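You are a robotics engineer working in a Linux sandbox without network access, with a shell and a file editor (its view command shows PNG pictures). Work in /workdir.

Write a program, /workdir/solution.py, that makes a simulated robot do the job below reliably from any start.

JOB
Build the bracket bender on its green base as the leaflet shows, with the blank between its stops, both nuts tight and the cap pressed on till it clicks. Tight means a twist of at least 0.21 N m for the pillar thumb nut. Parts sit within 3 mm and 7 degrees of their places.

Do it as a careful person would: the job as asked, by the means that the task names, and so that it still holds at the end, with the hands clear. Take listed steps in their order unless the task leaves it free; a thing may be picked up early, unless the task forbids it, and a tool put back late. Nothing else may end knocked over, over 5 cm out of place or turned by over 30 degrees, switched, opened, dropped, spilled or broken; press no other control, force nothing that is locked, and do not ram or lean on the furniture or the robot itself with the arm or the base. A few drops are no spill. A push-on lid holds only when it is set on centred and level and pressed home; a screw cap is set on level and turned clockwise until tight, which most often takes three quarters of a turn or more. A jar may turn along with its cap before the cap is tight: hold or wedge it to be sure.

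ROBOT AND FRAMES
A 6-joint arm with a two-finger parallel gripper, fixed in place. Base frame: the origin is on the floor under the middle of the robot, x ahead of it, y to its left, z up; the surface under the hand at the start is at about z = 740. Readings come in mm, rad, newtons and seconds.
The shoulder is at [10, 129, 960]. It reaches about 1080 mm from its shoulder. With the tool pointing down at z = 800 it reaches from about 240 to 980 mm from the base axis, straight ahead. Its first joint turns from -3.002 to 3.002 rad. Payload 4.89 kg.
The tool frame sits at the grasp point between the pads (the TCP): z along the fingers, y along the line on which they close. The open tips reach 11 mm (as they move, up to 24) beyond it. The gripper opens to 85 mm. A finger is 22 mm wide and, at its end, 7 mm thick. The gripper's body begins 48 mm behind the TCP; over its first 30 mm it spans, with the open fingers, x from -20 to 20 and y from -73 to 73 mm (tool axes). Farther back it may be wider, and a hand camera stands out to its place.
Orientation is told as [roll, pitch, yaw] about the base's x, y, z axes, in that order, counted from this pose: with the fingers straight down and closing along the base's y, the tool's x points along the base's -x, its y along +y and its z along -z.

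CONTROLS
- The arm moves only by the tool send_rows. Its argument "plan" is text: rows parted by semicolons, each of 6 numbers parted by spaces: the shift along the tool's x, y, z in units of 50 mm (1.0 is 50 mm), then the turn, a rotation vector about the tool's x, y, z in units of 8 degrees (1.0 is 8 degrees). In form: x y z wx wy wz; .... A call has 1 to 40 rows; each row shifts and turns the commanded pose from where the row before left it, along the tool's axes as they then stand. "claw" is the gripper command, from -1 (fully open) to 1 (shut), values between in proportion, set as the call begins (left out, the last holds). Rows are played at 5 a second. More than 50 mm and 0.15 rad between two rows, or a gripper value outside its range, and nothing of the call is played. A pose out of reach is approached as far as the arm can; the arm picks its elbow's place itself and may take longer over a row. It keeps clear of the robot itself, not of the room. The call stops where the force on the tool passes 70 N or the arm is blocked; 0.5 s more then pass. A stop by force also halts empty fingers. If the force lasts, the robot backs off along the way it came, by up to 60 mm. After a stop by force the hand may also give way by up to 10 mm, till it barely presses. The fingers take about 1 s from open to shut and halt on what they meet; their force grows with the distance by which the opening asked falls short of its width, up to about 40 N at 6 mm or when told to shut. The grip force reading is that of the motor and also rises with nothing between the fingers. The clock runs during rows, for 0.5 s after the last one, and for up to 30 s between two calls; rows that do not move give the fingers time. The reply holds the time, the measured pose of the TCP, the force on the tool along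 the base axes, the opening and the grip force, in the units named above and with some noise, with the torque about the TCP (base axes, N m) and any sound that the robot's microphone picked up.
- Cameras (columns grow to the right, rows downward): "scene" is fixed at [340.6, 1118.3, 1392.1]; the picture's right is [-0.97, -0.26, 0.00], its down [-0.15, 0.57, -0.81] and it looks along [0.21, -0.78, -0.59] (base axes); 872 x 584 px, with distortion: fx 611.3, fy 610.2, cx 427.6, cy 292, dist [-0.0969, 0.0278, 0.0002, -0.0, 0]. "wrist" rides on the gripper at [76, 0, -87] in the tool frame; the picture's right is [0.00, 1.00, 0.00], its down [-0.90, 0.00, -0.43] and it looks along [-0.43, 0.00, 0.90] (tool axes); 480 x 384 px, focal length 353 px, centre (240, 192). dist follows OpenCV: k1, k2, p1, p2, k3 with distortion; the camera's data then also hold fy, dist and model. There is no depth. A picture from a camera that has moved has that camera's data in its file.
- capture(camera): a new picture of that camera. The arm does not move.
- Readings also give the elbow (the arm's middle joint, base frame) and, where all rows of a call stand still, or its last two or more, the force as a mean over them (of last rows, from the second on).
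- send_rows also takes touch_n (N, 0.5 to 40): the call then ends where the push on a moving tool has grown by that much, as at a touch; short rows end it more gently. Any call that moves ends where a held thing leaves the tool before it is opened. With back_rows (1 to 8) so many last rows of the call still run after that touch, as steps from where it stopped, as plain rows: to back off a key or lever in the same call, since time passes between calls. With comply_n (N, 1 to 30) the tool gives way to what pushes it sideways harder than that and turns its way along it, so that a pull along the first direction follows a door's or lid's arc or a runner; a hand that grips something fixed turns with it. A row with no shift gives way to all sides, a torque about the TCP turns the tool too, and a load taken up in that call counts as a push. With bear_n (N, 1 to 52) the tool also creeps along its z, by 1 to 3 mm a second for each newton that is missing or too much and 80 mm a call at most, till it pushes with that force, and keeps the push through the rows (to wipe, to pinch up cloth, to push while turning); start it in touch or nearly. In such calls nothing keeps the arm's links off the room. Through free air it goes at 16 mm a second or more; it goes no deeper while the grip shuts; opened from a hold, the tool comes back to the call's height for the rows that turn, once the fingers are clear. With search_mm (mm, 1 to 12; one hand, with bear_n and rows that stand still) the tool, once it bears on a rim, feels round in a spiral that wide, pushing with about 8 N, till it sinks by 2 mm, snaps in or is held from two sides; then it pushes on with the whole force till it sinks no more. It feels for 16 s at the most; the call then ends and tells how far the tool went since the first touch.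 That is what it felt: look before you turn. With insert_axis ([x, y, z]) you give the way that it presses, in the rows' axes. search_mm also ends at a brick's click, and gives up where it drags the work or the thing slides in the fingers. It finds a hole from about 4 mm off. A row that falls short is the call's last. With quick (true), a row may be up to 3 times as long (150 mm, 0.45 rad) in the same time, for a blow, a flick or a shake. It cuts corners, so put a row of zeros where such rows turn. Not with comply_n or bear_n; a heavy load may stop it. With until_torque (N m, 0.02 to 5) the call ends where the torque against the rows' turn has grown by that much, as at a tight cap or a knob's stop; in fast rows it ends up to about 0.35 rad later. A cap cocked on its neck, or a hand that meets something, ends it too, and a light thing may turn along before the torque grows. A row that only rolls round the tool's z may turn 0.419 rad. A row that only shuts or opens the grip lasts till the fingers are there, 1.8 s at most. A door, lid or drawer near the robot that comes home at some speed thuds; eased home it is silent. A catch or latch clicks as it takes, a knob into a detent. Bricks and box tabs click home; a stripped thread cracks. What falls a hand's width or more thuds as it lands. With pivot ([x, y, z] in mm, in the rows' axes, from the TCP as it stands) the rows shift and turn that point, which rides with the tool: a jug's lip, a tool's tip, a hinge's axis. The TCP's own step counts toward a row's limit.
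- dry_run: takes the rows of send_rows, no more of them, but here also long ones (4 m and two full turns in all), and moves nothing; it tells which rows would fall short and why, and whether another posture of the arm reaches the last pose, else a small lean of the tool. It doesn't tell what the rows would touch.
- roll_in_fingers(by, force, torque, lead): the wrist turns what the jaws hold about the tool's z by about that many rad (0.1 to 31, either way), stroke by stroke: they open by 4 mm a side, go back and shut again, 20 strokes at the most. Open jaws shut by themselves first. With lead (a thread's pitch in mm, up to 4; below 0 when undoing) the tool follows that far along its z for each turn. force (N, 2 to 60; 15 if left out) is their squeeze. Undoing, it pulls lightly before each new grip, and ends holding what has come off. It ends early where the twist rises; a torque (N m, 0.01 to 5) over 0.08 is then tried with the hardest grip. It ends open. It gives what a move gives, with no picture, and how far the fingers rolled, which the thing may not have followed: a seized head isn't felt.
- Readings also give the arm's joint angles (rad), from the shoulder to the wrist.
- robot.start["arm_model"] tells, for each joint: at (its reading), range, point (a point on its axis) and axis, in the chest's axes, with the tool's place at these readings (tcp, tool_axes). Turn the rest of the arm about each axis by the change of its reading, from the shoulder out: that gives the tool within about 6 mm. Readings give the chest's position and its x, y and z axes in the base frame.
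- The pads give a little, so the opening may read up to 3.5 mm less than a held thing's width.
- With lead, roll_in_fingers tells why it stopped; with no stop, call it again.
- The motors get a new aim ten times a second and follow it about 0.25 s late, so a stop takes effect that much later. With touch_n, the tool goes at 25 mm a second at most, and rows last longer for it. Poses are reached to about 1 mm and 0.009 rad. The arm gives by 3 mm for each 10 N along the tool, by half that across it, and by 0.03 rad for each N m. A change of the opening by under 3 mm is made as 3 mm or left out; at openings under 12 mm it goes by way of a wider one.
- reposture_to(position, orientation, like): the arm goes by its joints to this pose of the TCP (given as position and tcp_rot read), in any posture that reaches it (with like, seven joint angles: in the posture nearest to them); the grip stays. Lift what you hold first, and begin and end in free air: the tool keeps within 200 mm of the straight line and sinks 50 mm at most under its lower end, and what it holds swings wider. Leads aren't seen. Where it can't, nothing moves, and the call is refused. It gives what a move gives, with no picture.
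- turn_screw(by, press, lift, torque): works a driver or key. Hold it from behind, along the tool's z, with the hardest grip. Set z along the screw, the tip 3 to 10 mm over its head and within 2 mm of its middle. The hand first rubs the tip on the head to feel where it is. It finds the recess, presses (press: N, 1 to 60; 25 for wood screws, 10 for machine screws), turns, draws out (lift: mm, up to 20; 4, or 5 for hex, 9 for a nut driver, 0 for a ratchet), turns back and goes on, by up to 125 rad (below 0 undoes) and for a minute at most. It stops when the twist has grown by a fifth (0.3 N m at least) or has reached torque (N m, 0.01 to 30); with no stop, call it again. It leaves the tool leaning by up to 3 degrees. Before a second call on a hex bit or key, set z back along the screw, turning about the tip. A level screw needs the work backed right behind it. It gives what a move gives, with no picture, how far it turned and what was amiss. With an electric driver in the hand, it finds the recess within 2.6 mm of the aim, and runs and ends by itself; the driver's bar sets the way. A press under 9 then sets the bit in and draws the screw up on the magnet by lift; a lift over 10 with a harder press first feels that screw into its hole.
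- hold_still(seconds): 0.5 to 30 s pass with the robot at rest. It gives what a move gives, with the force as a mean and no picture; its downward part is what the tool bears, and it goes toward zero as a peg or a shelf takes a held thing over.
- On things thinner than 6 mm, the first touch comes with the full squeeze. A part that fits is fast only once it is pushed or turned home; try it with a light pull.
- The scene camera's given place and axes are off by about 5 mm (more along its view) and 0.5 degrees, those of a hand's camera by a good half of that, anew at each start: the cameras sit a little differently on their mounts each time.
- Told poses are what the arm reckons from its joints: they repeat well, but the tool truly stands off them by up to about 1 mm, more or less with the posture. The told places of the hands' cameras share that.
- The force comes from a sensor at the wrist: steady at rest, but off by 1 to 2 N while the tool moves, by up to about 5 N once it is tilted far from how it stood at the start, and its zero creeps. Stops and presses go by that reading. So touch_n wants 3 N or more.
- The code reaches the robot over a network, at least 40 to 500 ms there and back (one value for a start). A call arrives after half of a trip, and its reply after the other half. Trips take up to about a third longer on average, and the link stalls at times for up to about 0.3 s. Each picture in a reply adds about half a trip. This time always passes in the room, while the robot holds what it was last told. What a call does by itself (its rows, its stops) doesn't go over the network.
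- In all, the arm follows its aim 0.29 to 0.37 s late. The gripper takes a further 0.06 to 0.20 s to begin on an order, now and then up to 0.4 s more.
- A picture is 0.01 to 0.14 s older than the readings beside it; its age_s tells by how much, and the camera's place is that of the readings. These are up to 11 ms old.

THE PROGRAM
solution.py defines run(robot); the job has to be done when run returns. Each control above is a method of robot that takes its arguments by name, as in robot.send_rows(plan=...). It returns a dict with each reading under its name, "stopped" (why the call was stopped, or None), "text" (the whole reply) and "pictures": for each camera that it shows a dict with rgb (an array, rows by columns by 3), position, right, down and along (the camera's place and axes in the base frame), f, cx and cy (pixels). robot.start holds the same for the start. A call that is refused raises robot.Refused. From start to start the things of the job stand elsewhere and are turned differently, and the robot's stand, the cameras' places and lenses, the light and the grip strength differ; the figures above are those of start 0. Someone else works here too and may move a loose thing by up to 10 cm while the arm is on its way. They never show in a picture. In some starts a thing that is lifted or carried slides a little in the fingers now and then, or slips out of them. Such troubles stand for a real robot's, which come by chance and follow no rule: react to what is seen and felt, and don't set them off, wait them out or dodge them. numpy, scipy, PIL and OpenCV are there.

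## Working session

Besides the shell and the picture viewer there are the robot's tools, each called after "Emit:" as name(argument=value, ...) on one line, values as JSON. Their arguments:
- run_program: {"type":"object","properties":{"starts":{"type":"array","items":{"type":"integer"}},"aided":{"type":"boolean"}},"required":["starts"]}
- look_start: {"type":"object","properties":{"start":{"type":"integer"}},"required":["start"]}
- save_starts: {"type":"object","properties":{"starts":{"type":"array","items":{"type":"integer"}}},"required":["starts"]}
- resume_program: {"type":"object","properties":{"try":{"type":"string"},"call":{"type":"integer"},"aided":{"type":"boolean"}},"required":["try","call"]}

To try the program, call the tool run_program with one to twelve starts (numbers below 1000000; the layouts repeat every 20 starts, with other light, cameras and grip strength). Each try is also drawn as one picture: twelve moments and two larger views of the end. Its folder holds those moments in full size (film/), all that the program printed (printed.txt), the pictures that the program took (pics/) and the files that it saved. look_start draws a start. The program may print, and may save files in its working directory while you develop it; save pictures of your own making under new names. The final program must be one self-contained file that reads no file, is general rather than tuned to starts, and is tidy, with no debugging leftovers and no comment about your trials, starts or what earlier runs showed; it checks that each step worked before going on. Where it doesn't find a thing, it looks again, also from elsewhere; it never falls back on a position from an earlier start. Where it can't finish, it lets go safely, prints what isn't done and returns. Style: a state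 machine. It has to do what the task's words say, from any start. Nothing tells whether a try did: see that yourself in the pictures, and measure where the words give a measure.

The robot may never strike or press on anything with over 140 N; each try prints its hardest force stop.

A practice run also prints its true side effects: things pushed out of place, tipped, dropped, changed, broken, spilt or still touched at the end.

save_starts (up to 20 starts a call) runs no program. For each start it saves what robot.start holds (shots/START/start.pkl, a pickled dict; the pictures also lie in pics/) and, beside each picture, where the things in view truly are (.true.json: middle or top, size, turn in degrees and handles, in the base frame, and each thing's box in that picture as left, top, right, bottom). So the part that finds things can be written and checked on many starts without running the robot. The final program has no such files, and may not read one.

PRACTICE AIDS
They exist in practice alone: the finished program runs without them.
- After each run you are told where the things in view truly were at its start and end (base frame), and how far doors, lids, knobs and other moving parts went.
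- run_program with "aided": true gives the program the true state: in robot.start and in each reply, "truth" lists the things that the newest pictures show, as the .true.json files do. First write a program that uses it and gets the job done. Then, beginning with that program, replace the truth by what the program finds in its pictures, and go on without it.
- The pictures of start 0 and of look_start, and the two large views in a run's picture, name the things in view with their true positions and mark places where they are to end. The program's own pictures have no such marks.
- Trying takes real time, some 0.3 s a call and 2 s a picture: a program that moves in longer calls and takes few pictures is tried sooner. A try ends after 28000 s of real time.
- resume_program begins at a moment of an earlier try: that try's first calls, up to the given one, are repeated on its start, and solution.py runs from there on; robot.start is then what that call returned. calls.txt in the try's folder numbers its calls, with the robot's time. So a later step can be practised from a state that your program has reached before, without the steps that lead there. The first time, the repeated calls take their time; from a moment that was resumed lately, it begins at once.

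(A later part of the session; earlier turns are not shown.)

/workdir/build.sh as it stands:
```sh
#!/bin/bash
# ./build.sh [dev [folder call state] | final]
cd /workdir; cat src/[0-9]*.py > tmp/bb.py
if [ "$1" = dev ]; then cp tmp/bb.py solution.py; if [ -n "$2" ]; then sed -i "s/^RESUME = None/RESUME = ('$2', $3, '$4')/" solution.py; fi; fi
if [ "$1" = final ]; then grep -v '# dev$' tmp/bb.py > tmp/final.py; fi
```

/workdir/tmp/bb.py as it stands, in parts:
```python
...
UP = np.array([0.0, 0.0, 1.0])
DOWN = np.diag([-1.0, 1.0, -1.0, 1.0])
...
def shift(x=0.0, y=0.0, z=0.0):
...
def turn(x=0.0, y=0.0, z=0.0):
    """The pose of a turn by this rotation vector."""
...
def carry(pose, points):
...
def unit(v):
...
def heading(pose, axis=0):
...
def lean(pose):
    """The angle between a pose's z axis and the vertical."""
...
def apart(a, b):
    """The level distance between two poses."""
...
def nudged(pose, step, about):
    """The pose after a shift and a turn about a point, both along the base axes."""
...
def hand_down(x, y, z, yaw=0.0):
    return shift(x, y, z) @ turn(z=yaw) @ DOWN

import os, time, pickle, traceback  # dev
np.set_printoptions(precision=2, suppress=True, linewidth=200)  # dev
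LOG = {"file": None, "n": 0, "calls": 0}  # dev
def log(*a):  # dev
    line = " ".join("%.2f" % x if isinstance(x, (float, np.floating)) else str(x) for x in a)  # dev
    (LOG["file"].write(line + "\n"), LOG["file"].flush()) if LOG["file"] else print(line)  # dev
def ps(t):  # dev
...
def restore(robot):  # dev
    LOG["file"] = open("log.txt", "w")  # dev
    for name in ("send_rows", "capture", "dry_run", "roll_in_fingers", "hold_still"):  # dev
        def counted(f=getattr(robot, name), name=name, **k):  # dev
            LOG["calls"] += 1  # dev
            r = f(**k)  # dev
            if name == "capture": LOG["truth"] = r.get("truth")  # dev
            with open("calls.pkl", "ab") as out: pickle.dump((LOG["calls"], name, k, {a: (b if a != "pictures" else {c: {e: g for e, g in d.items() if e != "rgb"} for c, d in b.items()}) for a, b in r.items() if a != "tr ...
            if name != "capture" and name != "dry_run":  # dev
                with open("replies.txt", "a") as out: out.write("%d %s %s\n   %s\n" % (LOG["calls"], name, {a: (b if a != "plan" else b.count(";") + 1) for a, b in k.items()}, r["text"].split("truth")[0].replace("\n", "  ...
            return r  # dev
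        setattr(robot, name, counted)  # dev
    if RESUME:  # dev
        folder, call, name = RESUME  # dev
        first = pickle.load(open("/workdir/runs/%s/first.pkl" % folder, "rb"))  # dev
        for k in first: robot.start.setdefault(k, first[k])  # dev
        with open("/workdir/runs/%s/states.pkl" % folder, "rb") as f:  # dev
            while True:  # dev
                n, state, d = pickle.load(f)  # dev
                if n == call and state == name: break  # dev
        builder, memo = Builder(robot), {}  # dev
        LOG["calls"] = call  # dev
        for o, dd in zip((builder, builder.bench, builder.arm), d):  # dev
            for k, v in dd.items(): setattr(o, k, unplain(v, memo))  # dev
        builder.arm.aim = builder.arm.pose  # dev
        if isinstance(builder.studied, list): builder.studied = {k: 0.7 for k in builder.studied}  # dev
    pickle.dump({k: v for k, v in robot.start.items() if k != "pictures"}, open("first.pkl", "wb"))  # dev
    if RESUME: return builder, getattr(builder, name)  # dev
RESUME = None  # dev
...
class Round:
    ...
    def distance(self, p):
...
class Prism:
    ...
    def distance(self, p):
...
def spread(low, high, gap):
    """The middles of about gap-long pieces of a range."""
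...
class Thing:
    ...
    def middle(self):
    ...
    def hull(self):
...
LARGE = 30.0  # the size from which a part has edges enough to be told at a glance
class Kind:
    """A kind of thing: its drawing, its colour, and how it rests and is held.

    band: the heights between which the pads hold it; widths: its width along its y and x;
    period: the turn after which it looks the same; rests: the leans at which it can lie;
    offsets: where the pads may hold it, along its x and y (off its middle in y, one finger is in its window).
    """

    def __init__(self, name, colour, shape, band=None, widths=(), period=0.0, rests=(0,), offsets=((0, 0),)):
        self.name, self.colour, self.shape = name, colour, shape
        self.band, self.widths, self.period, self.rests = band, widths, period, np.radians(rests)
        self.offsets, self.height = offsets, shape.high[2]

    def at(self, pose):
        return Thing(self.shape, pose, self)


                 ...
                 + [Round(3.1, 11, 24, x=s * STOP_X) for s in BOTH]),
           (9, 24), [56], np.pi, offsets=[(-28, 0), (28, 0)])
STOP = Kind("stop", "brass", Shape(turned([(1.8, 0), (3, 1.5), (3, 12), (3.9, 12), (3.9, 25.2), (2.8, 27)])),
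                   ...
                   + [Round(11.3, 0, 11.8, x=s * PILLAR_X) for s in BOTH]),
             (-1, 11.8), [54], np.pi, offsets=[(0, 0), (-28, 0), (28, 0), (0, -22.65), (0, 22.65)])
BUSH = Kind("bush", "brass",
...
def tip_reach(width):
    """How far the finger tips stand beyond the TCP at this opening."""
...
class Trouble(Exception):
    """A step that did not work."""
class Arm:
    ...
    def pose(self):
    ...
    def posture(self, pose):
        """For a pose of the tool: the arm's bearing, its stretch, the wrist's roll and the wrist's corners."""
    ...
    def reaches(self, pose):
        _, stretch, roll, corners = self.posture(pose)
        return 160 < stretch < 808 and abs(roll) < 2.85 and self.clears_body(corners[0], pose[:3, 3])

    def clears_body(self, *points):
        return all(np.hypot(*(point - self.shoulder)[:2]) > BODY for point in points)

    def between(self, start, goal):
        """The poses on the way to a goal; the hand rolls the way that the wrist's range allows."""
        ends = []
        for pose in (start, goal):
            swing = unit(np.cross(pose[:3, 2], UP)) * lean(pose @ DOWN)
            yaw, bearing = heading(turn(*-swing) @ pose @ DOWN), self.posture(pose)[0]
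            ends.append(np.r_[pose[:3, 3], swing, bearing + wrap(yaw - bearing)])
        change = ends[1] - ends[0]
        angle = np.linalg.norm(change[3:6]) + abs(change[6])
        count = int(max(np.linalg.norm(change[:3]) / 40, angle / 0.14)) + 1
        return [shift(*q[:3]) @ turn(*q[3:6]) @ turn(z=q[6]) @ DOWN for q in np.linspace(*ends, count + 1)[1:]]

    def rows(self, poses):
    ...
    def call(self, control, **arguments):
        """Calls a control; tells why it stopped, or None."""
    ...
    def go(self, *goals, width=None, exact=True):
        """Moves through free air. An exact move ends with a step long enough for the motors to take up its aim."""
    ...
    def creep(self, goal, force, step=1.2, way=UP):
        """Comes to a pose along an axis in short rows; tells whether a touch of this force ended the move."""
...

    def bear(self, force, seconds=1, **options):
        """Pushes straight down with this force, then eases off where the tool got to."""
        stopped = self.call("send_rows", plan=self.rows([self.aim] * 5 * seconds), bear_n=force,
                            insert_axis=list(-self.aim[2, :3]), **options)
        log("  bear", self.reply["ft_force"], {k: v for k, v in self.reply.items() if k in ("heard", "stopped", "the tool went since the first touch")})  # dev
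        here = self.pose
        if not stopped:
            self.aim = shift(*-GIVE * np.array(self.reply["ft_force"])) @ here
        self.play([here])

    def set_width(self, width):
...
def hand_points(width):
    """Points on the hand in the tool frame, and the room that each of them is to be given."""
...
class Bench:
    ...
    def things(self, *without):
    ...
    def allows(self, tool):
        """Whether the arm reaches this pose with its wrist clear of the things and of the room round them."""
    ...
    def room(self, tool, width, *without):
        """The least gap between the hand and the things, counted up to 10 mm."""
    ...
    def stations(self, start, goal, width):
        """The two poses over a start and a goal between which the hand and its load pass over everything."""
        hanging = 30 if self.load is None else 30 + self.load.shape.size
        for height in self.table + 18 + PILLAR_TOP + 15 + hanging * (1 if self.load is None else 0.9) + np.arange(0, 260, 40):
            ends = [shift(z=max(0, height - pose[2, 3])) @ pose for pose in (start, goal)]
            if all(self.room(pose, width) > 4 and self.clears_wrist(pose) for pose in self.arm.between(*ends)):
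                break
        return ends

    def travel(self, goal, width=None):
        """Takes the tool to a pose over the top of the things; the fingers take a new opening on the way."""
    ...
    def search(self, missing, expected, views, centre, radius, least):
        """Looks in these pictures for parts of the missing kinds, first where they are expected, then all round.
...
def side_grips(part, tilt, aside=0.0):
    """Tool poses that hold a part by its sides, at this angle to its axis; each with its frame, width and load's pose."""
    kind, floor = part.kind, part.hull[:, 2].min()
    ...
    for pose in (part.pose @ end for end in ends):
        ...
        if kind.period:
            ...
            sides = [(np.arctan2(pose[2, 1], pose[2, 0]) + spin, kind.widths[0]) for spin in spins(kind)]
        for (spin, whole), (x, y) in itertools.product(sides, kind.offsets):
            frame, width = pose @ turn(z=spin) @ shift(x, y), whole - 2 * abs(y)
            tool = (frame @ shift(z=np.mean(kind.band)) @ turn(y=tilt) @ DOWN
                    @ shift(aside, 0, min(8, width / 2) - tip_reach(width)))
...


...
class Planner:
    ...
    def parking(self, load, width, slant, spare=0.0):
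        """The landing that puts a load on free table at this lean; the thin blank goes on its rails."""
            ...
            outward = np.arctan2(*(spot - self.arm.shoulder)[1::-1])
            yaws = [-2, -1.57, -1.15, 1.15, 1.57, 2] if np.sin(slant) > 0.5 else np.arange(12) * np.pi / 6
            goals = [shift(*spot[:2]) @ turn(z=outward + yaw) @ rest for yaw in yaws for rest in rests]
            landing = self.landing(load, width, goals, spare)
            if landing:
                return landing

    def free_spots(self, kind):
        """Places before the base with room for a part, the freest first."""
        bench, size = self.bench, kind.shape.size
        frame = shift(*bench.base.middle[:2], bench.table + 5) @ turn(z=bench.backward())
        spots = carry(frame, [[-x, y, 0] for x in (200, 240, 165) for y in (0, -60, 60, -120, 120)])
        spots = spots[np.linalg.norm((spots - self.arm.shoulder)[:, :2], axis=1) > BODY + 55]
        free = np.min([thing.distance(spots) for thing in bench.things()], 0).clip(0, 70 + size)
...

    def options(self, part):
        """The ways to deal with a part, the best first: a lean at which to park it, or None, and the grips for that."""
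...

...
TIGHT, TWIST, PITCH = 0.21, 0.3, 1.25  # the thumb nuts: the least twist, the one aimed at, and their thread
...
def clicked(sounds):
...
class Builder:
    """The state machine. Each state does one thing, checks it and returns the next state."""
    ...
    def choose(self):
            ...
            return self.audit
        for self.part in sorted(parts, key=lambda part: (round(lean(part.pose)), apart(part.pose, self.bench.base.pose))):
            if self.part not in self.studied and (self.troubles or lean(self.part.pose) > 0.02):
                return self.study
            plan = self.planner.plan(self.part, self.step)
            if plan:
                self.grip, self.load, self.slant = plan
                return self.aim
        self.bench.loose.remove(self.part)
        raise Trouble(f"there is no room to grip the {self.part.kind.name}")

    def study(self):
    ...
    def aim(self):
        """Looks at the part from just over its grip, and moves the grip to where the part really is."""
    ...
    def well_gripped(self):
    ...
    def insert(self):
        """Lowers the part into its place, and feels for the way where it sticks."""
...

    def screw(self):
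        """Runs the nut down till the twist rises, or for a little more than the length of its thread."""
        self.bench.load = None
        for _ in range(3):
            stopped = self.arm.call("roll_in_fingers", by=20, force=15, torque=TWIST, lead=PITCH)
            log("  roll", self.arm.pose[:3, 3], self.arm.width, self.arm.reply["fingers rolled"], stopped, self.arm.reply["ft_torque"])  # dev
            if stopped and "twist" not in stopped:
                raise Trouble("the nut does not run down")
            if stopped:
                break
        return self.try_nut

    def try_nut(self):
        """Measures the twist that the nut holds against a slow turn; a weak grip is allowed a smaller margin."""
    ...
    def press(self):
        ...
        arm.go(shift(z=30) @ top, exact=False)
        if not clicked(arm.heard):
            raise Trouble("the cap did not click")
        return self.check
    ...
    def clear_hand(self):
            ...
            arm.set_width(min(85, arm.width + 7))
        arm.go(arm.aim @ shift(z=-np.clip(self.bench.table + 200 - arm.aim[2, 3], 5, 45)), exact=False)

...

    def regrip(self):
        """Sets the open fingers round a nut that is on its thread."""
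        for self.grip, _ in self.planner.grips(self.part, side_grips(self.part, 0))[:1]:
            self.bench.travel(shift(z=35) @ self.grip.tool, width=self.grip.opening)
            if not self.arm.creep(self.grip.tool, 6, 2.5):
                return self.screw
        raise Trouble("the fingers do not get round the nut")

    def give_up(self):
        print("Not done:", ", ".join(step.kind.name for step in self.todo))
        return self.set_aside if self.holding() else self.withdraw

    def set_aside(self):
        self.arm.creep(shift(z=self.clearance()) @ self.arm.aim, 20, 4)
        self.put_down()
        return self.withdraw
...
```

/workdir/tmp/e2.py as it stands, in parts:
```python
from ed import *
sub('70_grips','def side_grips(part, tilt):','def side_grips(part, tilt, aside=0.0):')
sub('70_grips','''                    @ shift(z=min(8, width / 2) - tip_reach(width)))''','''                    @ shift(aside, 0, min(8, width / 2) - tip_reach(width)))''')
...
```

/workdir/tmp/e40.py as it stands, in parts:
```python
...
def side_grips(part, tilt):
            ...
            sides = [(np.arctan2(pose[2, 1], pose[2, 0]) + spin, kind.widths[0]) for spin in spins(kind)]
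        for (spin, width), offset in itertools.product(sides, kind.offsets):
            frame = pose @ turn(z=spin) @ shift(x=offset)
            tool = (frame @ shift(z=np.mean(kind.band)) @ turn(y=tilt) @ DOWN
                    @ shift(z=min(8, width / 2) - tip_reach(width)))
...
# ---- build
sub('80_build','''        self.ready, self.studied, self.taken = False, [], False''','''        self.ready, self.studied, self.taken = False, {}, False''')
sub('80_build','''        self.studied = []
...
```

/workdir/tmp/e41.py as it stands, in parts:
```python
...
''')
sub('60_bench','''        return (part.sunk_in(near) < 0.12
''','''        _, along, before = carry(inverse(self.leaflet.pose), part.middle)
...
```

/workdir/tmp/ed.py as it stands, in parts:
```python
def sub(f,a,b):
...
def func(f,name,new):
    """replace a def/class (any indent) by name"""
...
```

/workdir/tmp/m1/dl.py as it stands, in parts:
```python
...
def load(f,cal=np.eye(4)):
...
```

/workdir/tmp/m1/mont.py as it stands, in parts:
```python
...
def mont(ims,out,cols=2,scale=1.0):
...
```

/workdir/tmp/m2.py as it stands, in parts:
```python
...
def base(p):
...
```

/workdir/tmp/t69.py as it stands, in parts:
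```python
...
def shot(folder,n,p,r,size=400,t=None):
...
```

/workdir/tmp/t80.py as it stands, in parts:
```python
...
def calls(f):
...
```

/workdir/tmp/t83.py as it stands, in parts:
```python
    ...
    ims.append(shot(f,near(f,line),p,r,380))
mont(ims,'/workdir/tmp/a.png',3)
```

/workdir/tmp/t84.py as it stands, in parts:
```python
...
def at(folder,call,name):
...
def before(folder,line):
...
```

```bash
cd /workdir; cp -r src tmp/src_021; cat > tmp/e1.py <<'E'
import sys; sys.path.insert(0,'/workdir/tmp')
from ed import *
# kit
sub('20_kit','''    offsets: where the pads may hold it, along its x and y (off its middle in y, one finger is in its window).''','''    offsets: where along its x the pads may hold it.''')
sub('20_kit','offsets=((0, 0),)):','offsets=(0,)):')
sub('20_kit','''(9, 24), [56], np.pi, offsets=[(-28, 0), (28, 0)])''','''(9, 24), [56], np.pi, rests=[0, 90, 180], offsets=[-28, 28])''')
sub('20_kit','''offsets=[(0, 0), (-28, 0), (28, 0), (0, -22.65), (0, 22.65)])''','''offsets=[0, -28, 28])''')
sub('70_grips','''        for (spin, whole), (x, y) in itertools.product(sides, kind.offsets):
            frame, width = pose @ turn(z=spin) @ shift(x, y), whole - 2 * abs(y)
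''','''        for (spin, width), offset in itertools.product(sides, kind.offsets):
            frame = pose @ turn(z=spin) @ shift(x=offset)
''')
# arm
sub('50_arm','''        return 160 < stretch < 808 and abs(roll) < 2.85 and self.clears_body(corners[0], pose[:3, 3])
''','''        return 160 < stretch < 808 and abs(roll) < 2.85 and self.clears_body(corners[0], pose[:3, 3])

    def unfolded(self, pose):
        """The pose, made as much more upright as it takes to keep the elbow from folding too far."""
        for share in (0, 0.5, 1):
            righted = nudged(pose, np.r_[0, 0, 0, -share * swing_of(pose)], pose[:3, 3])
            if self.posture(righted)[1] > 190:
                break
        return righted
''')
sub('50_arm','''            swing = unit(np.cross(pose[:3, 2], UP)) * lean(pose @ DOWN)
''','''            swing = swing_of(pose)
''')
sub('00_head','''    return shift(x, y, z) @ turn(z=yaw) @ DOWN
''','''    return shift(x, y, z) @ turn(z=yaw) @ DOWN


def swing_of(tool):
    """The rotation vector by which the tool is swung from pointing straight down."""
    return unit(np.cross(tool[:3, 2], UP)) * lean(tool @ DOWN)
''')
sub('50_arm','''    def bear(self, force, seconds=1, **options):
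        """Pushes straight down with this force, then eases off where the tool got to."""
        stopped = self.call("send_rows", plan=self.rows([self.aim] * 5 * seconds), bear_n=force,
                            insert_axis=list(-self.aim[2, :3]), **options)
''','''    def bear(self, force, seconds=1, way=(0, 0, 0), **options):
        """Pushes straight down with this force while it goes a level way, then eases off where the tool got to."""
        poses = [shift(*np.multiply(way, share)) @ self.aim for share in np.linspace(-0.4, 1, 5 * seconds).clip(0)]
        stopped = self.call("send_rows", plan=self.rows(poses), bear_n=force,
                            insert_axis=list(-self.aim[2, :3]), **options)
''')
sub('60_bench','''            ends = [shift(z=max(0, height - pose[2, 3])) @ pose for pose in (start, goal)]''','''            ends = [self.arm.unfolded(shift(z=max(0, height - pose[2, 3])) @ pose) for pose in (start, goal)]''')
# planner
sub('70_grips','''            yaws = [-2, -1.57, -1.15, 1.15, 1.57, 2] if np.sin(slant) > 0.5 else np.arange(12) * np.pi / 6
            goals = [shift(*spot[:2]) @ turn(z=outward + yaw) @ rest for yaw in yaws for rest in rests]
            landing = self.landing(load, width, goals, spare)
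            if landing:
                return landing
''','''            yaws = [-2, -1.57, -1.15, 1.15, 1.57, 2] if np.sin(slant) > 0.5 else np.arange(12) * np.pi / 6
            frames = [shift(*spot[:2]) @ turn(z=outward + yaw) for yaw in yaws]
            frames = [frame for frame in frames if np.sin(slant) <= 0.5 or self.approachable(frame)]
            landing = self.landing(load, width, [frame @ rest for frame in frames for rest in rests], spare)
            if landing:
                return landing

    def approachable(self, frame):
        """Whether the hand could come at a part that lies along this frame's x, to stand it up."""
        tool = frame @ shift(z=self.bench.table + 35) @ turn(y=0.8) @ DOWN
        return all(self.bench.allows(pose) and self.bench.room(pose, 44) > 3 for pose in (tool, tool @ shift(z=-60)))
''')
sub('70_grips','''    def options(self, part):''','''    def ways_out(self, part):
        """The level shifts that take a hemmed-in part to freer places without rolling it far, the best first."""
        side = spread(-80 - part.shape.size, 80 + part.shape.size, 3)
        grid = np.array(list(itertools.product(side, side, (4, 12, 22)))) + [*part.middle[:2], part.hull[:, 2].min()]
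        walls = grid[np.min([thing.distance(grid) for thing in self.bench.things(part)], 0) < 0]
        walls[:, 2] = part.middle[2]

        def freedom(way):
            return part.distance(walls - way).min(initial=25)

        rolling, now = np.cross(part.pose[:3, 2], UP) * (not part.kind.period), freedom(0)
        ways = [length * turn(z=yaw)[:3, 0] for length in (8, 15, 25, 40, 55) for yaw in np.arange(24) * np.pi / 12]
        ways = [way for way in ways if abs(way @ rolling) < 10 and freedom(way) > now + 3
                and all(freedom(share * way) > min(now, 1) - 1 for share in (0.2, 0.4, 0.6, 0.8))]
        return sorted(ways, key=lambda way: 0.1 * np.linalg.norm(way) - freedom(way))

    def dragging(self, part):
        """A pose in which the shut fingers bear on a hemmed-in part, and the way to slide it out; or None."""
        top = part.hull[part.hull[:, 2] > part.hull[:, 2].max() - 1.5]
        top = top[np.argsort(np.linalg.norm(top - part.middle, axis=1))]
        for way, spot, quarter in itertools.product(self.ways_out(part)[:12], top[::1 + len(top) // 5], range(4)):
            tool = hand_down(*spot + tip_reach(0) * UP, np.arctan2(way[1], way[0]) + quarter * np.pi / 2)
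            path = [shift(*step) @ tool for step in (0 * way, way, way / 3, way * 2 / 3, 40 * UP)]
            if all(self.bench.allows(pose) and self.bench.room(pose, 0, part) > 1.5 for pose in path):
                return tool, way

    def options(self, part):''')
# builder
sub('80_build','''        for self.part in sorted(parts, key=lambda part: (round(lean(part.pose)), apart(part.pose, self.bench.base.pose))):
            if self.part not in self.studied and (self.troubles or lean(self.part.pose) > 0.02):
                return self.study
            plan = self.planner.plan(self.part, self.step)
            if plan:
                self.grip, self.load, self.slant = plan
                return self.aim
        self.bench.loose.remove(self.part)
        raise Trouble(f"there is no room to grip the {self.part.kind.name}")
''','''        for part in sorted(parts, key=lambda part: (round(lean(part.pose)), apart(part.pose, self.bench.base.pose))):
            self.part = part
            if part not in self.studied and (self.troubles or lean(part.pose) > 0.02):
                return self.study
            plan = self.planner.plan(part, self.step)
            if plan:
                self.grip, self.load, self.slant = plan
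                return self.aim
        return self.drag

    def drag(self):
        """Slides a part that the fingers cannot get round to a freer place, under their shut tips."""
        arm, bench, part = self.arm, self.bench, self.part
        dragging = part in self.studied and self.planner.dragging(part)
        bench.loose.remove(part)
        if not dragging:
            raise Trouble(f"there is no room to grip the {part.kind.name}")
        tool, way = dragging
        log("  drag", ps(part), way, tool[:3, 3])  # dev
        bench.travel(shift(z=20) @ tool, width=0)
        if not arm.creep(shift(z=-4) @ tool, 4) or arm.pose[2, 3] > tool[2, 3] + 5:
            raise Trouble(f"the {part.kind.name} is not where it was")
        arm.bear(6 + 0.1 * part.shape.size, 5, way)
        arm.go(shift(z=40) @ arm.aim, exact=False)
        self.part = part.at(shift(*way) @ part.pose)
        bench.loose.append(self.part)
        self.troubles, self.hunts = self.troubles + 1, 0
        return self.choose
''')
func('80_build','screw','''    def screw(self):
        """Runs the nut down till the twist rises, and turns the open hand back."""
        arm, start = self.arm, self.arm.aim
        self.bench.load = None
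        for _ in range(5):
            stopped = arm.call("roll_in_fingers", by=20, force=15, torque=TWIST, lead=PITCH)
            log("  roll", arm.pose[:3, 3], arm.width, arm.reply["fingers rolled"], stopped, arm.reply["ft_torque"])  # dev
            if stopped:
                break
        if abs(arm.posture(arm.pose)[2]) > 2:
            arm.go(shift(*(arm.pose - start)[:3, 3]) @ start)
        return self.try_nut
''')
func('80_build','regrip','''    def regrip(self):
        """Feels whether a nut that seems to be on its thread is there."""
        grips = self.planner.grips(self.part, side_grips(self.part, 0))
        if not grips:
            raise Trouble("there is no room to grip the nut")
        self.grip = grips[0][0]
        self.bench.travel(shift(z=35) @ self.grip.tool, width=self.grip.opening)
        if self.arm.creep(self.grip.tool, 6, 2.5):
            raise Trouble("the fingers do not get round the nut")
        self.arm.set_width(0)
        self.taken = self.well_gripped()
        if not self.taken:
            raise Trouble("the nut is not on its thread")
        return self.screw
''')
sub('80_build','''        if not clicked(arm.heard):
            raise Trouble("the cap did not click")''','''        self.taken = touched
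        if not clicked(arm.heard):
            raise Trouble("the cap did not click")''')
sub('80_build','''        arm.go(arm.aim @ shift(z=-np.clip(self.bench.table + 200 - arm.aim[2, 3], 5, 45)), exact=False)''','''        arm.go(arm.unfolded(arm.aim @ shift(z=-np.clip(self.bench.table + 200 - arm.aim[2, 3], 5, 45))), exact=False)''')
E
python tmp/e1.py; ./build.sh; cd tmp; cat > t86.py <<'E'
from t84 import *
for f,line in (('021_start210',172),('021_start216',122),('021_start212',493),('021_start204',351)):
    b=before(f,line); t0=time.time(); W=b.planner.ways_out(b.part); d=b.planner.dragging(b.part)
    print(f,ps(b.part),len(W),d and (d[0][:3,3],d[1]),time.time()-t0)
    if d:
        q=b.part.at(shift(*d[1])@b.part.pose); b.bench.loose.remove(b.part); b.bench.loose.append(q); print('  ',b.planner.plan(q,b.step) is not None,time.time()-t0)
L=open('../runs/021_start207/log.txt').read().split('\n')
b=before('021_start207',[i for i,l in enumerate(L) if 'no room to grip the stop' in l][0]+1); d=b.planner.dragging(b.part); print(ps(b.part),d and d[1])
if d:
    q=b.part.at(shift(*d[1])@b.part.pose); b.bench.loose.remove(b.part); b.bench.loose.append(q); print('  ',b.planner.plan(q,b.step) is not None)
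L=open('../runs/021_start206/log.txt').read().split('\n')
for k in (1,3):
  b=before('021_start206',[i for i,l in enumerate(L) if 'plan cap' in l][k]+1); g,l,s=b.planner.plan(b.part,b.step); t,_=b.planner.parking(l,g.width,s,.5); q=l.at(t@l.pose); b.bench.loose.remove(b.part); b.bench.loose.append(q); b.planner.plan(q,b.step)
E
python t86.py 2>&1 | cut -c1-200
```

```text
021_start210 dowel (499.3 505.4 743.0) lean 90.0 yaw -101.1 6 (array([504.86 , 518.136, 770.006]), array([0., 8., 0.])) 0.09900474548339844
  plan dowel (499.3 513.4 743.0) L90.0 Y-101.1 slant 1.57 open 39.00 room 2.32 lean 0.00 0.00 short 0.00 load [  4.    -15.     21.938]
   True 8.28521728515625
021_start216 dowel (624.4 674.5 751.5) lean 86.2 yaw 66.7 6 (array([632.321, 685.63 , 779.594]), array([-7.727, -2.071,  0.   ])) 0.07739377021789551
  plan dowel (616.7 672.4 751.5) L86.2 Y66.7 slant 1.57 open 17 room 2.28 lean 3.79 0.00 short 0.00 load [33.798 -0.    21.397]
   True 1.4809224605560303
021_start212 plate (674.6 -98.5 763.6) lean 0.0 yaw -90.5 34 (array([ 674.497, -113.32 ,  793.878]), array([-12.99,  -7.5 ,   0.  ])) 0.20783138275146484
  plan plate (661.6 -106.0 763.6) L0.0 Y-90.5 slant None open 68 room 9.85 lean 0.00 0.01 short 0.00 load [ 0.     0.    19.393]
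   True 0.29231762886047363
021_start204 stop (381.1 314.6 756.0) lean 176.3 yaw -173.1 0 None 0.04950451850891113
stop (599.8 212.9 744.1) lean 90.0 yaw -142.9 None
  plan cap (598.9 112.3 751.5) L180.0 Y168.2 slant 1.57 open 43.60 room 5.97 lean 60.00 30.00 short 0.00 load [ 5.55 -0.   12.72]
  plan cap (390.3 248.3 755.8) L90.0 Y-53.0 slant 0.00 open 43.60 room 10.05 lean 46.92 45.00 short 0.00 load [ 7.628 -1.397 30.924]
  plan cap (389.2 248.3 755.6) L86.3 Y-28.3 slant 1.57 open 43.60 room 12.00 lean 3.66 0.00 short 0.00 load [ 8.75   0.    15.925]
  plan cap (388.2 128.3 755.8) L90.0 Y-44.5 slant 0.00 open 43.60 room 11.38 lean 45.00 45.00 short 0.00 load [10.783 -0.    26.708]
```

```bash
cd /workdir; cat build.sh; mv src/90_harness.py tmp/harness_drop.py; for p in "210 172" "216 122" "212 493" "206 798" "209 337"; do set -- $p; head -$2 runs/021_start$1/log.txt | grep -E "^(CHOOSE|REVIEW)" | tail -1; done; cd tmp; cat > t87.py <<'E'
from t84 import *
from t69 import shot
L=open('../runs/021_start207/log.txt').read().split('\n')
i=[i for i,l in enumerate(L) if 'no room to grip the stop' in l][0]
n=int(re.search(r'\[v(\d+)',L[i-2]).group(1))
b=before('021_start207',i+1); p=b.part
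print(len(b.planner.ways_out(p)),[(ps(t),t.distance(p.hull).min().round(1)) for t in b.bench.things(p) if t.distance(p.hull).min()<40])
mont([shot('021_start207',n,p.middle,70,400,p),shot('021_start207',n-1,p.middle,70,400,p)],'/workdir/tmp/a.png',2)
E
python t87.py
```

```text
#!/bin/bash
# ./build.sh [dev [folder call state] | final]
cd /workdir; cat src/[0-9]*.py > tmp/bb.py
if [ "$1" = dev ]; then cp tmp/bb.py solution.py; if [ -n "$2" ]; then sed -i "s/^RESUME = None/RESUME = ('$2', $3, '$4')/" solution.py; fi; fi
if [ "$1" = final ]; then grep -v '# dev$' tmp/bb.py > tmp/final.py; fi
CHOOSE t=371 cpu=86 call=159 dowel 40.00
CHOOSE t=258 cpu=48 call=110 dowel 40.00
CHOOSE t=922 cpu=71 call=418 plate 0
REVIEW t=1502 cpu=119 call=593 nut 90.00
CHOOSE t=588 cpu=51 call=300 stop 61.40
3 [('base (601.0 75.3 794.1) lean 0.1 yaw 89.8', np.float64(12.4)), ('die board (616.6 349.0 751.7) lean 0.2 yaw -88.4', np.float64(1.2)), ('blank (615.0 301.2 761.8) lean 0.0 yaw -88.5', np.float64(21.5))]
```

View /workdir/tmp/a.png

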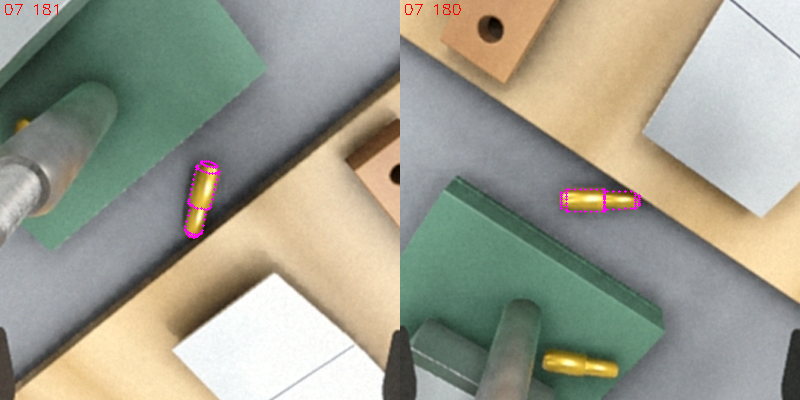

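```bash
cd /workdir; cat > tmp/e2.py <<'E'
import sys; sys.path.insert(0,'/workdir/tmp')
from ed import *
func('70_grips','ways_out','''    def ways_out(self, part):
        """The level shifts that take a hemmed-in part to freer places, the best first."""
        side = spread(-100 - part.shape.size, 100 + part.shape.size, 3)
        grid = np.array(list(itertools.product(side, side, (4, 12, 22)))) + [*part.middle[:2], part.hull[:, 2].min()]
        walls = grid[np.min([thing.distance(grid) for thing in self.bench.things(part)], 0) < 0]
        walls[:, 2] = part.middle[2]

        def freedom(way):
            return part.distance(walls - way).min(initial=25)

        ways = [length * turn(z=yaw)[:3, 0] for length in (8, 15, 25, 40, 55, 75) for yaw in spread(0, 2 * np.pi, 0.17)]
        ways = [way for way in ways if freedom(way) > freedom(0) + 3 and self.arm.clears_body(part.middle + 2 * way)
                and all(freedom(share * way) > min(freedom(0), 1) - 1 for share in spread(0, 1, 0.15))]
        return sorted(ways, key=lambda way: 0.1 * np.linalg.norm(way) - freedom(way))
''')
func('70_grips','dragging','''    def sliding(self, part):
        """How the shut fingers can slide a hemmed-in part out: from where, which way, and whether from its top."""
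        bench, hull, tips = self.bench, part.hull, hand_points(0)[0]
        top = hull[hull[:, 2] > hull[:, 2].max() - 1.5]
        top = top[np.argsort(np.linalg.norm(top - part.middle, axis=1))][::1 + len(top) // 5]
        rolling = np.cross(part.pose[:3, 2], UP) * (not part.kind.period)
        for way, yaw in itertools.product(self.ways_out(part)[:30], np.radians([90, -90, 0, 180, 60, -60, 120, -120])):
            hand = hand_down(0, 0, tip_reach(0), np.arctan2(way[1], way[0]) + yaw)
            behind = (shift(*part.middle[:2] - back * unit(way[:2]), hull[:, 2].min() + 2.5) @ hand
                      for back in itertools.count(8, 2))
            starts = [(next(tool for tool in behind if part.distance(carry(tool, tips)).min() > 2), False)]
            starts += [(shift(*spot) @ hand, True) for spot in top if abs(way @ rolling) < 10]
            for tool, on_top in starts:
                path = [shift(*share * way) @ tool for share in np.linspace(0, 1.05, 6)] + [shift(z=40) @ tool]
                if all(bench.room(pose, 0, part) > 1.2 and bench.allows(pose) for pose in path):
                    return tool, way, on_top
''')
func('80_build','drag','''    def slide_out(self):
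        """Pushes or drags a part that the fingers cannot get round to a freer place."""
        arm, bench, part = self.arm, self.bench, self.part
        sliding = part in self.studied and self.planner.sliding(part)
        bench.loose.remove(part)
        if not sliding:
            raise Trouble(f"there is no room to grip the {part.kind.name}")
        tool, way, on_top = sliding
        log("  slide", ps(part), way, tool[:3, 3], on_top)  # dev
        bench.travel(shift(z=45) @ tool, width=0)
        if arm.creep(shift(z=-4 * on_top) @ tool, 4) != on_top or arm.pose[2, 3] > tool[2, 3] + 5:
            raise Trouble(f"the {part.kind.name} is not where it was")
        if on_top:
            arm.bear(6 + 0.1 * part.shape.size, 5, way)
        else:
            arm.creep(shift(*way + 3 * unit(way)) @ tool, 8, way=-unit(way))
        arm.go(shift(z=45) @ arm.aim, exact=False)
        self.part = part.at(shift(*way) @ part.pose)
        bench.loose.append(self.part)
        self.troubles, self.hunts = self.troubles + 1, 0
        return self.choose
''')
sub('80_build','return self.drag\n','return self.slide_out\n')
sub('05_dev','''        folder, call, name = RESUME  # dev
''','''        def fits(folder, call):  # dev
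            with open("/workdir/runs/%s/calls.pkl" % folder, "rb") as f:  # dev
                C = [pickle.load(f) for _ in range(call)]  # dev
            return np.linalg.norm(np.subtract([c[3]["position"] for c in C if "position" in c[3]][-1], robot.start["position"]))  # dev
        folder, call, name = min(RESUME, key=lambda r: fits(*r[:2]))  # dev
''')
E
python tmp/e2.py; cat > build.sh <<'E'
#!/bin/bash
# ./build.sh [dev ["[(folder, call, state), ...]"] | final]
cd /workdir; cat src/[0-9]*.py > tmp/bb.py
if [ "$1" = dev ]; then cp tmp/bb.py solution.py; if [ -n "$2" ]; then sed -i "s/^RESUME = None/RESUME = $2/" solution.py; fi; fi
if [ "$1" = final ]; then grep -v '# dev$' tmp/bb.py > tmp/final.py; fi
E
./build.sh; cd tmp; sed -i 's/dragging/sliding/g; s/d\[1\]),time/d[1],d[2]),time/' t86.py; python t86.py 2>&1 | cut -c1-200 | head -14; grep -n "no room to grip the stop" ../runs/021_start207/log.txt | head -1;  head -870 ../runs/021_start207/log.txt | grep -E "^CHOOSE|no room" | tail -3
```

```text
021_start210 dowel (499.3 505.4 743.0) lean 90.0 yaw -101.1 24 (array([504.86 , 518.136, 770.006]), array([-0.34 ,  7.993,  0.   ]), True) 0.5859389305114746
  plan dowel (498.9 513.4 743.0) L90.0 Y-101.1 slant 1.57 open 39.00 room 2.56 lean 0.00 0.00 short 0.00 load [  4.    -15.     21.938]
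   True 8.77772569656372
021_start216 dowel (624.4 674.5 751.5) lean 86.2 yaw 66.7 40 (array([623.22 , 674.7  , 779.724]), array([-8.,  0.,  0.]), True) 0.5704996585845947
  plan dowel (616.4 674.5 751.5) L86.2 Y66.7 slant 1.57 open 13 room 2.31 lean 3.79 0.00 short 0.00 load [-12.876   0.     22.542]
   True 2.090590476989746
021_start212 plate (674.6 -98.5 763.6) lean 0.0 yaw -90.5 56 (array([ 674.497, -113.32 ,  793.878]), array([-13.095,  -7.315,   0.   ]), True) 0.45784759521484375
  plan plate (661.5 -105.8 763.6) L0.0 Y-90.5 slant None open 68 room 9.85 lean 0.00 0.01 short 0.00 load [ 0.     0.    19.393]
   True 0.5444111824035645
021_start204 stop (381.1 314.6 756.0) lean 176.3 yaw -173.1 0 None 0.13235139846801758
stop (599.8 212.9 744.1) lean 90.0 yaw -142.9 None
  plan cap (598.9 112.3 751.5) L180.0 Y168.2 slant 1.57 open 43.60 room 5.97 lean 60.00 30.00 short 0.00 load [ 5.55 -0.   12.72]
  plan cap (390.3 248.3 755.8) L90.0 Y-53.0 slant 0.00 open 43.60 room 10.05 lean 46.92 45.00 short 0.00 load [ 7.628 -1.397 30.924]
  plan cap (389.2 248.3 755.6) L86.3 Y-28.3 slant 1.57 open 43.60 room 12.00 lean 3.66 0.00 short 0.00 load [ 8.75   0.    15.925]
859:TROUBLE there is no room to grip the stop
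CHOOSE t=1643 cpu=97 call=719 stop 61.40
TROUBLE there is no room to grip the stop
CHOOSE t=1654 cpu=107 call=720 stop 61.40
```

```bash
cd /workdir/tmp; cat > t88.py <<'E'
from t84 import *
b=before('021_start207',859); part=b.part; bench=b.bench
W=b.planner.ways_out(part); print(len(W),[w[:2].round() for w in W[:8]])
hull=part.hull; tips=hand_points(0)[0]
for way in W[:3]:
  for yaw in np.radians([90,-90,0,180]):
    hand = hand_down(0, 0, tip_reach(0), np.arctan2(way[1], way[0]) + yaw)
    behind = (shift(*part.middle[:2] - back * unit(way[:2]), hull[:, 2].min() + 2.5) @ hand for back in itertools.count(8, 2))
    tool=next(tool for tool in behind if part.distance(carry(tool, tips)).min() > 2)
    path = [shift(*share * way) @ tool for share in np.linspace(0, 1.05, 6)] + [shift(z=40) @ tool]
    print(way[:2].round(),tool[:3,3].round(),[round(float(bench.room(p,0,part)),1) for p in path],[int(bench.allows(p)) for p in path])
E
python t88.py
```

```text
16 [array([-71., -25.]), array([ 6., -6.]), array([ 5., -6.]), array([-5., -6.]), array([ 7., -4.]), array([-6., -5.]), array([-4., -7.]), array([14., -6.])]
[-71. -25.] [622. 221. 767.] [-4.1, -4.0, -0.6, -0.6, -3.1, -3.1, 10.0] [1, 1, 1, 1, 1, 1, 1]
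[-71. -25.] [622. 221. 767.] [-4.1, -4.0, -0.4, -0.6, -3.1, -3.1, 10.0] [1, 1, 1, 1, 1, 1, 1]
[-71. -25.] [626. 222. 767.] [-4.1, -3.2, -4.3, -4.5, -6.4, -5.4, 10.0] [0, 0, 0, 0, 0, 0, 0]
[-71. -25.] [626. 222. 767.] [-4.1, -3.2, -4.3, -4.5, -7.6, -5.4, 10.0] [1, 1, 1, 1, 1, 1, 1]
[ 6. -6.] [587. 225. 767.] [-4.1, -4.1, -4.1, -4.1, -4.1, -4.1, 6.4] [1, 1, 1, 1, 1, 1, 1]
[ 6. -6.] [587. 225. 767.] [-4.1, -4.1, -4.1, -4.1, -4.1, -4.1, 5.8] [1, 1, 1, 1, 1, 1, 1]
[ 6. -6.] [585. 227. 767.] [-4.1, -4.1, -4.1, -4.1, -4.1, -4.1, 10.0] [1, 1, 1, 1, 1, 1, 1]
[ 6. -6.] [585. 227. 767.] [-4.1, -4.1, -4.1, -4.1, -4.1, -4.1, 10.0] [1, 1, 1, 1, 1, 1, 1]
[ 5. -6.] [590. 226. 767.] [-4.1, -4.1, -4.1, -4.1, -4.1, -4.1, 3.7] [1, 1, 1, 1, 1, 1, 1]
[ 5. -6.] [590. 226. 767.] [-4.1, -4.1, -4.1, -4.1, -4.1, -4.1, 3.7] [1, 1, 1, 1, 1, 1, 1]
[ 5. -6.] [589. 227. 767.] [-4.1, -4.1, -4.1, -4.1, -4.1, -4.1, 10.0] [1, 1, 1, 1, 1, 1, 1]
[ 5. -6.] [589. 227. 767.] [-4.1, -4.1, -4.1, -4.1, -4.1, -4.1, 10.0] [1, 1, 1, 1, 1, 1, 1]
```

```bash
cd /workdir; cat > tmp/e3.py <<'E'
import sys; sys.path.insert(0,'/workdir/tmp')
from ed import *
func('70_grips','sliding','''    def sliding(self, part):
        """How the shut fingers can slide a hemmed-in part out: from where, which way, and whether from its top."""
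        bench, hull, tips = self.bench, part.hull, hand_points(0)[0]
        top = hull[hull[:, 2] > hull[:, 2].max() - 1.5]
        top = top[np.argsort(np.linalg.norm(top - part.middle, axis=1))][::1 + len(top) // 5]
        foot = np.append(part.middle[:2], hull[:, 2].min() + 2.5)
        rolling = np.cross(part.pose[:3, 2], UP) * (not part.kind.period)
        for way, yaw in itertools.product(self.ways_out(part)[:30], np.radians([90, -90, 0, 180, 60, -60, 120, -120])):
            hand, starts = hand_down(0, 0, tip_reach(0), np.arctan2(way[1], way[0]) + yaw), []
            for aside in np.outer([0, -4, 4, -8, 8], np.cross(unit(way), UP)):
                behind = (shift(*foot + aside - back * unit(way)) @ hand for back in itertools.count(8, 2))
                starts.append((next(tool for tool in behind if part.distance(carry(tool, tips)).min() > 2), False))
            starts += [(shift(*spot) @ hand, True) for spot in top if abs(way @ rolling) < 10]
            for tool, on_top in starts:
                path = [shift(*share * way) @ tool for share in np.linspace(0, 1.05, 6)] + [shift(z=40) @ tool]
                if all(bench.room(pose, 0, part) > 1.2 and bench.allows(pose) for pose in path):
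                    return tool, way, on_top
''')
E
python tmp/e3.py; ./build.sh; cd tmp; python t86.py 2>&1 | cut -c1-200 | head -13
cat > harness_stop.py <<'E'


# ---- practice harness: ends after the present part
_tick = Builder.tick_off
def tick_off(self, part):
    _tick(self, part); print("OK", part.kind.name)
Builder.tick_off = tick_off
E
```

```text
021_start210 dowel (499.3 505.4 743.0) lean 90.0 yaw -101.1 24 (array([504.86 , 518.136, 770.006]), array([-0.34 ,  7.993,  0.   ]), True) 0.6966438293457031
  plan dowel (498.9 513.4 743.0) L90.0 Y-101.1 slant 1.57 open 39.00 room 2.56 lean 0.00 0.00 short 0.00 load [  4.    -15.     21.938]
   True 9.0731041431427
021_start216 dowel (624.4 674.5 751.5) lean 86.2 yaw 66.7 40 (array([623.22 , 674.7  , 779.724]), array([-8.,  0.,  0.]), True) 1.3128995895385742
  plan dowel (616.4 674.5 751.5) L86.2 Y66.7 slant 1.57 open 13 room 2.31 lean 3.79 0.00 short 0.00 load [-12.876   0.     22.542]
   True 2.8630905151367188
021_start212 plate (674.6 -98.5 763.6) lean 0.0 yaw -90.5 56 (array([ 674.497, -113.32 ,  793.878]), array([-13.095,  -7.315,   0.   ]), True) 0.4995908737182617
  plan plate (661.5 -105.8 763.6) L0.0 Y-90.5 slant None open 68 room 9.85 lean 0.00 0.01 short 0.00 load [ 0.     0.    19.393]
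   True 0.5934510231018066
021_start204 stop (381.1 314.6 756.0) lean 176.3 yaw -173.1 0 None 0.14049506187438965
stop (599.8 212.9 744.1) lean 90.0 yaw -142.9 None
  plan cap (598.9 112.3 751.5) L180.0 Y168.2 slant 1.57 open 43.60 room 5.97 lean 60.00 30.00 short 0.00 load [ 5.55 -0.   12.72]
  plan cap (390.3 248.3 755.8) L90.0 Y-53.0 slant 0.00 open 43.60 room 10.05 lean 46.92 45.00 short 0.00 load [ 7.628 -1.397 30.924]
```

```bash
cd /workdir; cat > tmp/e3.py <<'E'
import sys; sys.path.insert(0,'/workdir/tmp')
from ed import *
func('70_grips','ways_out','''    def ways_out(self, part):
        """The level shifts that take a hemmed-in part to freer places, the best first."""
        side = spread(-100 - part.shape.size, 100 + part.shape.size, 3)
        grid = np.array(list(itertools.product(side, side, (4, 12, 22)))) + [*part.middle[:2], part.hull[:, 2].min()]
        walls = grid[np.min([thing.distance(grid) for thing in self.bench.things(part)], 0) < 0]
        walls[:, 2] = part.middle[2]

        def gap(way):
            return part.distance(walls - way).min(initial=1)

        def crowding(way):
            return 1 + np.exp(-part.distance(walls - way) / 9).sum()

        ways = [length * (self.bench.base.pose @ turn(z=yaw))[:3, 0] * [1, 1, 0]
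                for length in (8, 15, 25, 40, 55, 75) for yaw in np.radians(range(0, 360, 10))]
        ways = [way for way in ways if crowding(way) < 0.8 * crowding(0) and self.arm.clears_body(part.middle + 2 * way)
                and all(gap(share * way) > gap(0) - 1.5 for share in np.linspace(0.15, 1, 7))]
        return sorted(ways, key=lambda way: np.log(crowding(way)) + 0.01 * np.linalg.norm(way))
''')
E
python tmp/e3.py; ./build.sh; cd tmp; python t86.py 2>&1 | cut -c1-200 | head -14
```

```text
021_start210 dowel (499.3 505.4 743.0) lean 90.0 yaw -101.1 27 (array([504.86 , 518.136, 770.006]), array([-7.226,  3.433,  0.   ]), True) 1.0392863750457764
   False 17.41295886039734
021_start216 dowel (624.4 674.5 751.5) lean 86.2 yaw 66.7 72 None 2.988304376602173
021_start212 plate (674.6 -98.5 763.6) lean 0.0 yaw -90.5 68 (array([ 674.497, -113.32 ,  793.878]), array([-25.6  , -70.496,  -0.   ]), True) 0.5273571014404297
  plan plate (649.0 -169.0 763.6) L0.0 Y-90.5 slant None open 68 room 8.02 lean 0.00 0.01 short 0.00 load [-0.    -0.    20.599]
   True 0.6211585998535156
021_start204 stop (381.1 314.6 756.0) lean 176.3 yaw -173.1 0 None 0.13959479331970215
stop (599.8 212.9 744.1) lean 90.0 yaw -142.9 None
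  plan cap (598.9 112.3 751.5) L180.0 Y168.2 slant 1.57 open 43.60 room 5.97 lean 60.00 30.00 short 0.00 load [ 5.55 -0.   12.72]
  plan cap (390.3 248.3 755.8) L90.0 Y-53.0 slant 0.00 open 43.60 room 10.05 lean 46.92 45.00 short 0.00 load [ 7.628 -1.397 30.924]
  plan cap (389.2 248.3 755.6) L86.3 Y-28.3 slant 1.57 open 43.60 room 12.00 lean 3.66 0.00 short 0.00 load [ 8.75   0.    15.925]
  plan cap (388.2 128.3 755.8) L90.0 Y-44.5 slant 0.00 open 43.60 room 11.38 lean 45.00 45.00 short 0.00 load [10.783 -0.    26.708]
```

```bash
cd /workdir/tmp; cat > t88.py <<'E'
from t84 import *
b=before('021_start207',859); part=b.part; bench=b.bench
W=b.planner.ways_out(part); print(len(W),[w[:2].round() for w in W[:12]])
hull=part.hull; tips=hand_points(0)[0]
foot = np.append(part.middle[:2], hull[:, 2].min() + 2.5)
for way in [np.array([-75,0,0.]),np.array([75,0,0.])]:
  for yaw in np.radians([90,0]):
   for aside in np.outer([-4, 4, -8, 8], np.cross(unit(way), UP)):
    hand = hand_down(0, 0, tip_reach(0), np.arctan2(way[1], way[0]) + yaw)
    behind = (shift(*foot + aside - back * unit(way)) @ hand for back in itertools.count(8, 2))
    tool=next(tool for tool in behind if part.distance(carry(tool, tips)).min() > 2)
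    path = [shift(*share * way) @ tool for share in np.linspace(0, 1.05, 6)] + [shift(z=40) @ tool]
    if tool[1,3]<212: print(way[:2].round(),tool[:3,3].round(),[round(float(bench.room(p,0,part)),1) for p in path],[int(bench.allows(p)) for p in path])
E
python t88.py
```

```text
12 [array([-71., -25.]), array([ 74., -13.]), array([-74., -13.]), array([-54.,  -9.]), array([-52., -19.]), array([-39.,  -7.]), array([75., -0.]), array([-38., -14.]), array([ 54., -10.]), array([55., -0.]), array([-55.,   0.]), array([-75.,   0.])]
[-75.   0.] [622. 209. 767.] [-0.6, -0.6, -0.6, -0.6, 2.3, 1.9, 10.0] [1, 1, 1, 1, 1, 1, 1]
[-75.   0.] [620. 205. 767.] [-0.6, -0.6, 0.6, -0.6, 2.7, 2.7, 10.0] [1, 1, 1, 1, 1, 1, 1]
[-75.   0.] [624. 209. 767.] [-7.2, -6.6, -6.7, -5.3, 0.9, 0.9, 0.5] [0, 0, 0, 0, 0, 0, 0]
[-75.   0.] [618. 205. 767.] [-7.9, -7.2, -9.3, 0.3, 1.0, 2.7, -3.9] [0, 0, 0, 0, 0, 0, 0]
[75.  0.] [574. 209. 767.] [2.7, -0.6, -0.6, -0.6, 2.7, 2.7, 10.0] [1, 1, 1, 1, 1, 1, 1]
[75.  0.] [574. 205. 767.] [2.7, -0.6, -0.6, -0.6, 2.7, 2.7, 10.0] [1, 1, 1, 1, 1, 1, 1]
[75.  0.] [572. 209. 767.] [-0.8, -6.9, -5.8, -7.3, 1.9, 2.3, 4.1] [1, 1, 1, 1, 1, 1, 1]
[75.  0.] [574. 205. 767.] [-2.9, -8.1, -9.3, -9.0, 1.3, 1.3, 3.6] [1, 1, 1, 1, 1, 1, 1]
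```

```bash
cd /workdir; cat > tmp/e3.py <<'E'
import sys; sys.path.insert(0,'/workdir/tmp')
from ed import *
sub('70_grips','''        for way, yaw in itertools.product(self.ways_out(part)[:30], np.radians([90, -90, 0, 180, 60, -60, 120, -120])):
            hand, starts = hand_down(0, 0, tip_reach(0), np.arctan2(way[1], way[0]) + yaw), []
''','''        for way, tilt, yaw in itertools.product(self.ways_out(part), (0, 0.1, -0.1), np.radians([90, -90, 0, 180])):
            hand, starts = turn(*tilt * unit(way)) @ hand_down(0, 0, tip_reach(0), np.arctan2(way[1], way[0]) + yaw), []
''')
sub('70_grips','''        ways = [length * (self.bench.base.pose @ turn(z=yaw))[:3, 0] * [1, 1, 0]
                for length in (8, 15, 25, 40, 55, 75) for yaw in np.radians(range(0, 360, 10))]
''','''        lengths = (8, 15) if part.shape.size > LARGE else (8, 15, 25, 40, 55, 75)
        yaws = heading(self.bench.base.pose) + np.radians(range(0, 360, 10))
        ways = [length * turn(z=yaw)[:3, 0] for length in lengths for yaw in yaws]
''')
sub('70_grips','crowding(way) < 0.8 * crowding(0)','crowding(way) < 0.9 * crowding(0)')
E
python tmp/e3.py; ./build.sh; cd tmp; python t86.py 2>&1 | cut -c1-200 | head -13
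```

```text
021_start210 dowel (499.3 505.4 743.0) lean 90.0 yaw -101.1 50 (array([504.86 , 518.136, 770.006]), array([-7.226,  3.433,  0.   ]), True) 1.408052921295166
   False 17.89962863922119
021_start216 dowel (624.4 674.5 751.5) lean 86.2 yaw 66.7 80 (array([623.22 , 674.7  , 779.724]), array([-7.526,  2.711,  0.   ]), True) 5.586988687515259
  plan dowel (616.9 677.2 751.5) L86.2 Y66.7 slant 1.57 open 13 room 3.21 lean 3.79 0.00 short 0.00 load [15.879 -0.    22.618]
   True 7.1979148387908936
021_start212 plate (674.6 -98.5 763.6) lean 0.0 yaw -90.5 34 (array([ 674.497, -113.32 ,  793.878]), array([-14.092,  -5.141,   0.   ]), True) 0.35726094245910645
  plan plate (660.5 -103.7 763.6) L0.0 Y-90.5 slant None open 68 room 9.86 lean 0.00 0.01 short 0.00 load [ 0.     0.    19.393]
   True 0.4487440586090088
021_start204 stop (381.1 314.6 756.0) lean 176.3 yaw -173.1 0 None 0.14276838302612305
stop (599.8 212.9 744.1) lean 90.0 yaw -142.9 [75.    -0.219  0.   ]
  plan stop (674.8 212.7 744.1) L90.0 Y-142.9 slant 1.57 open 16.80 room 5.33 lean 0.00 0.00 short 0.00 load [28.75  -0.    22.031]
   True
  plan cap (598.9 112.3 751.5) L180.0 Y168.2 slant 1.57 open 43.60 room 5.97 lean 60.00 30.00 short 0.00 load [ 5.55 -0.   12.72]
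```

```bash
cd /workdir; cp tmp/harness_stop.py src/90_harness.py; ./build.sh dev "[('021_start210',159,'choose'),('021_start216',110,'choose'),('021_start212',418,'choose'),('021_start207',719,'choose')]"; rm src/90_harness.py; python tmp/lint.py; grep -n "^RESUME" solution.py
```

```text
152:RESUME = [('021_start210',159,'choose'),('021_start216',110,'choose'),('021_start212',418,'choose'),('021_start207',719,'choose')]  # dev
```

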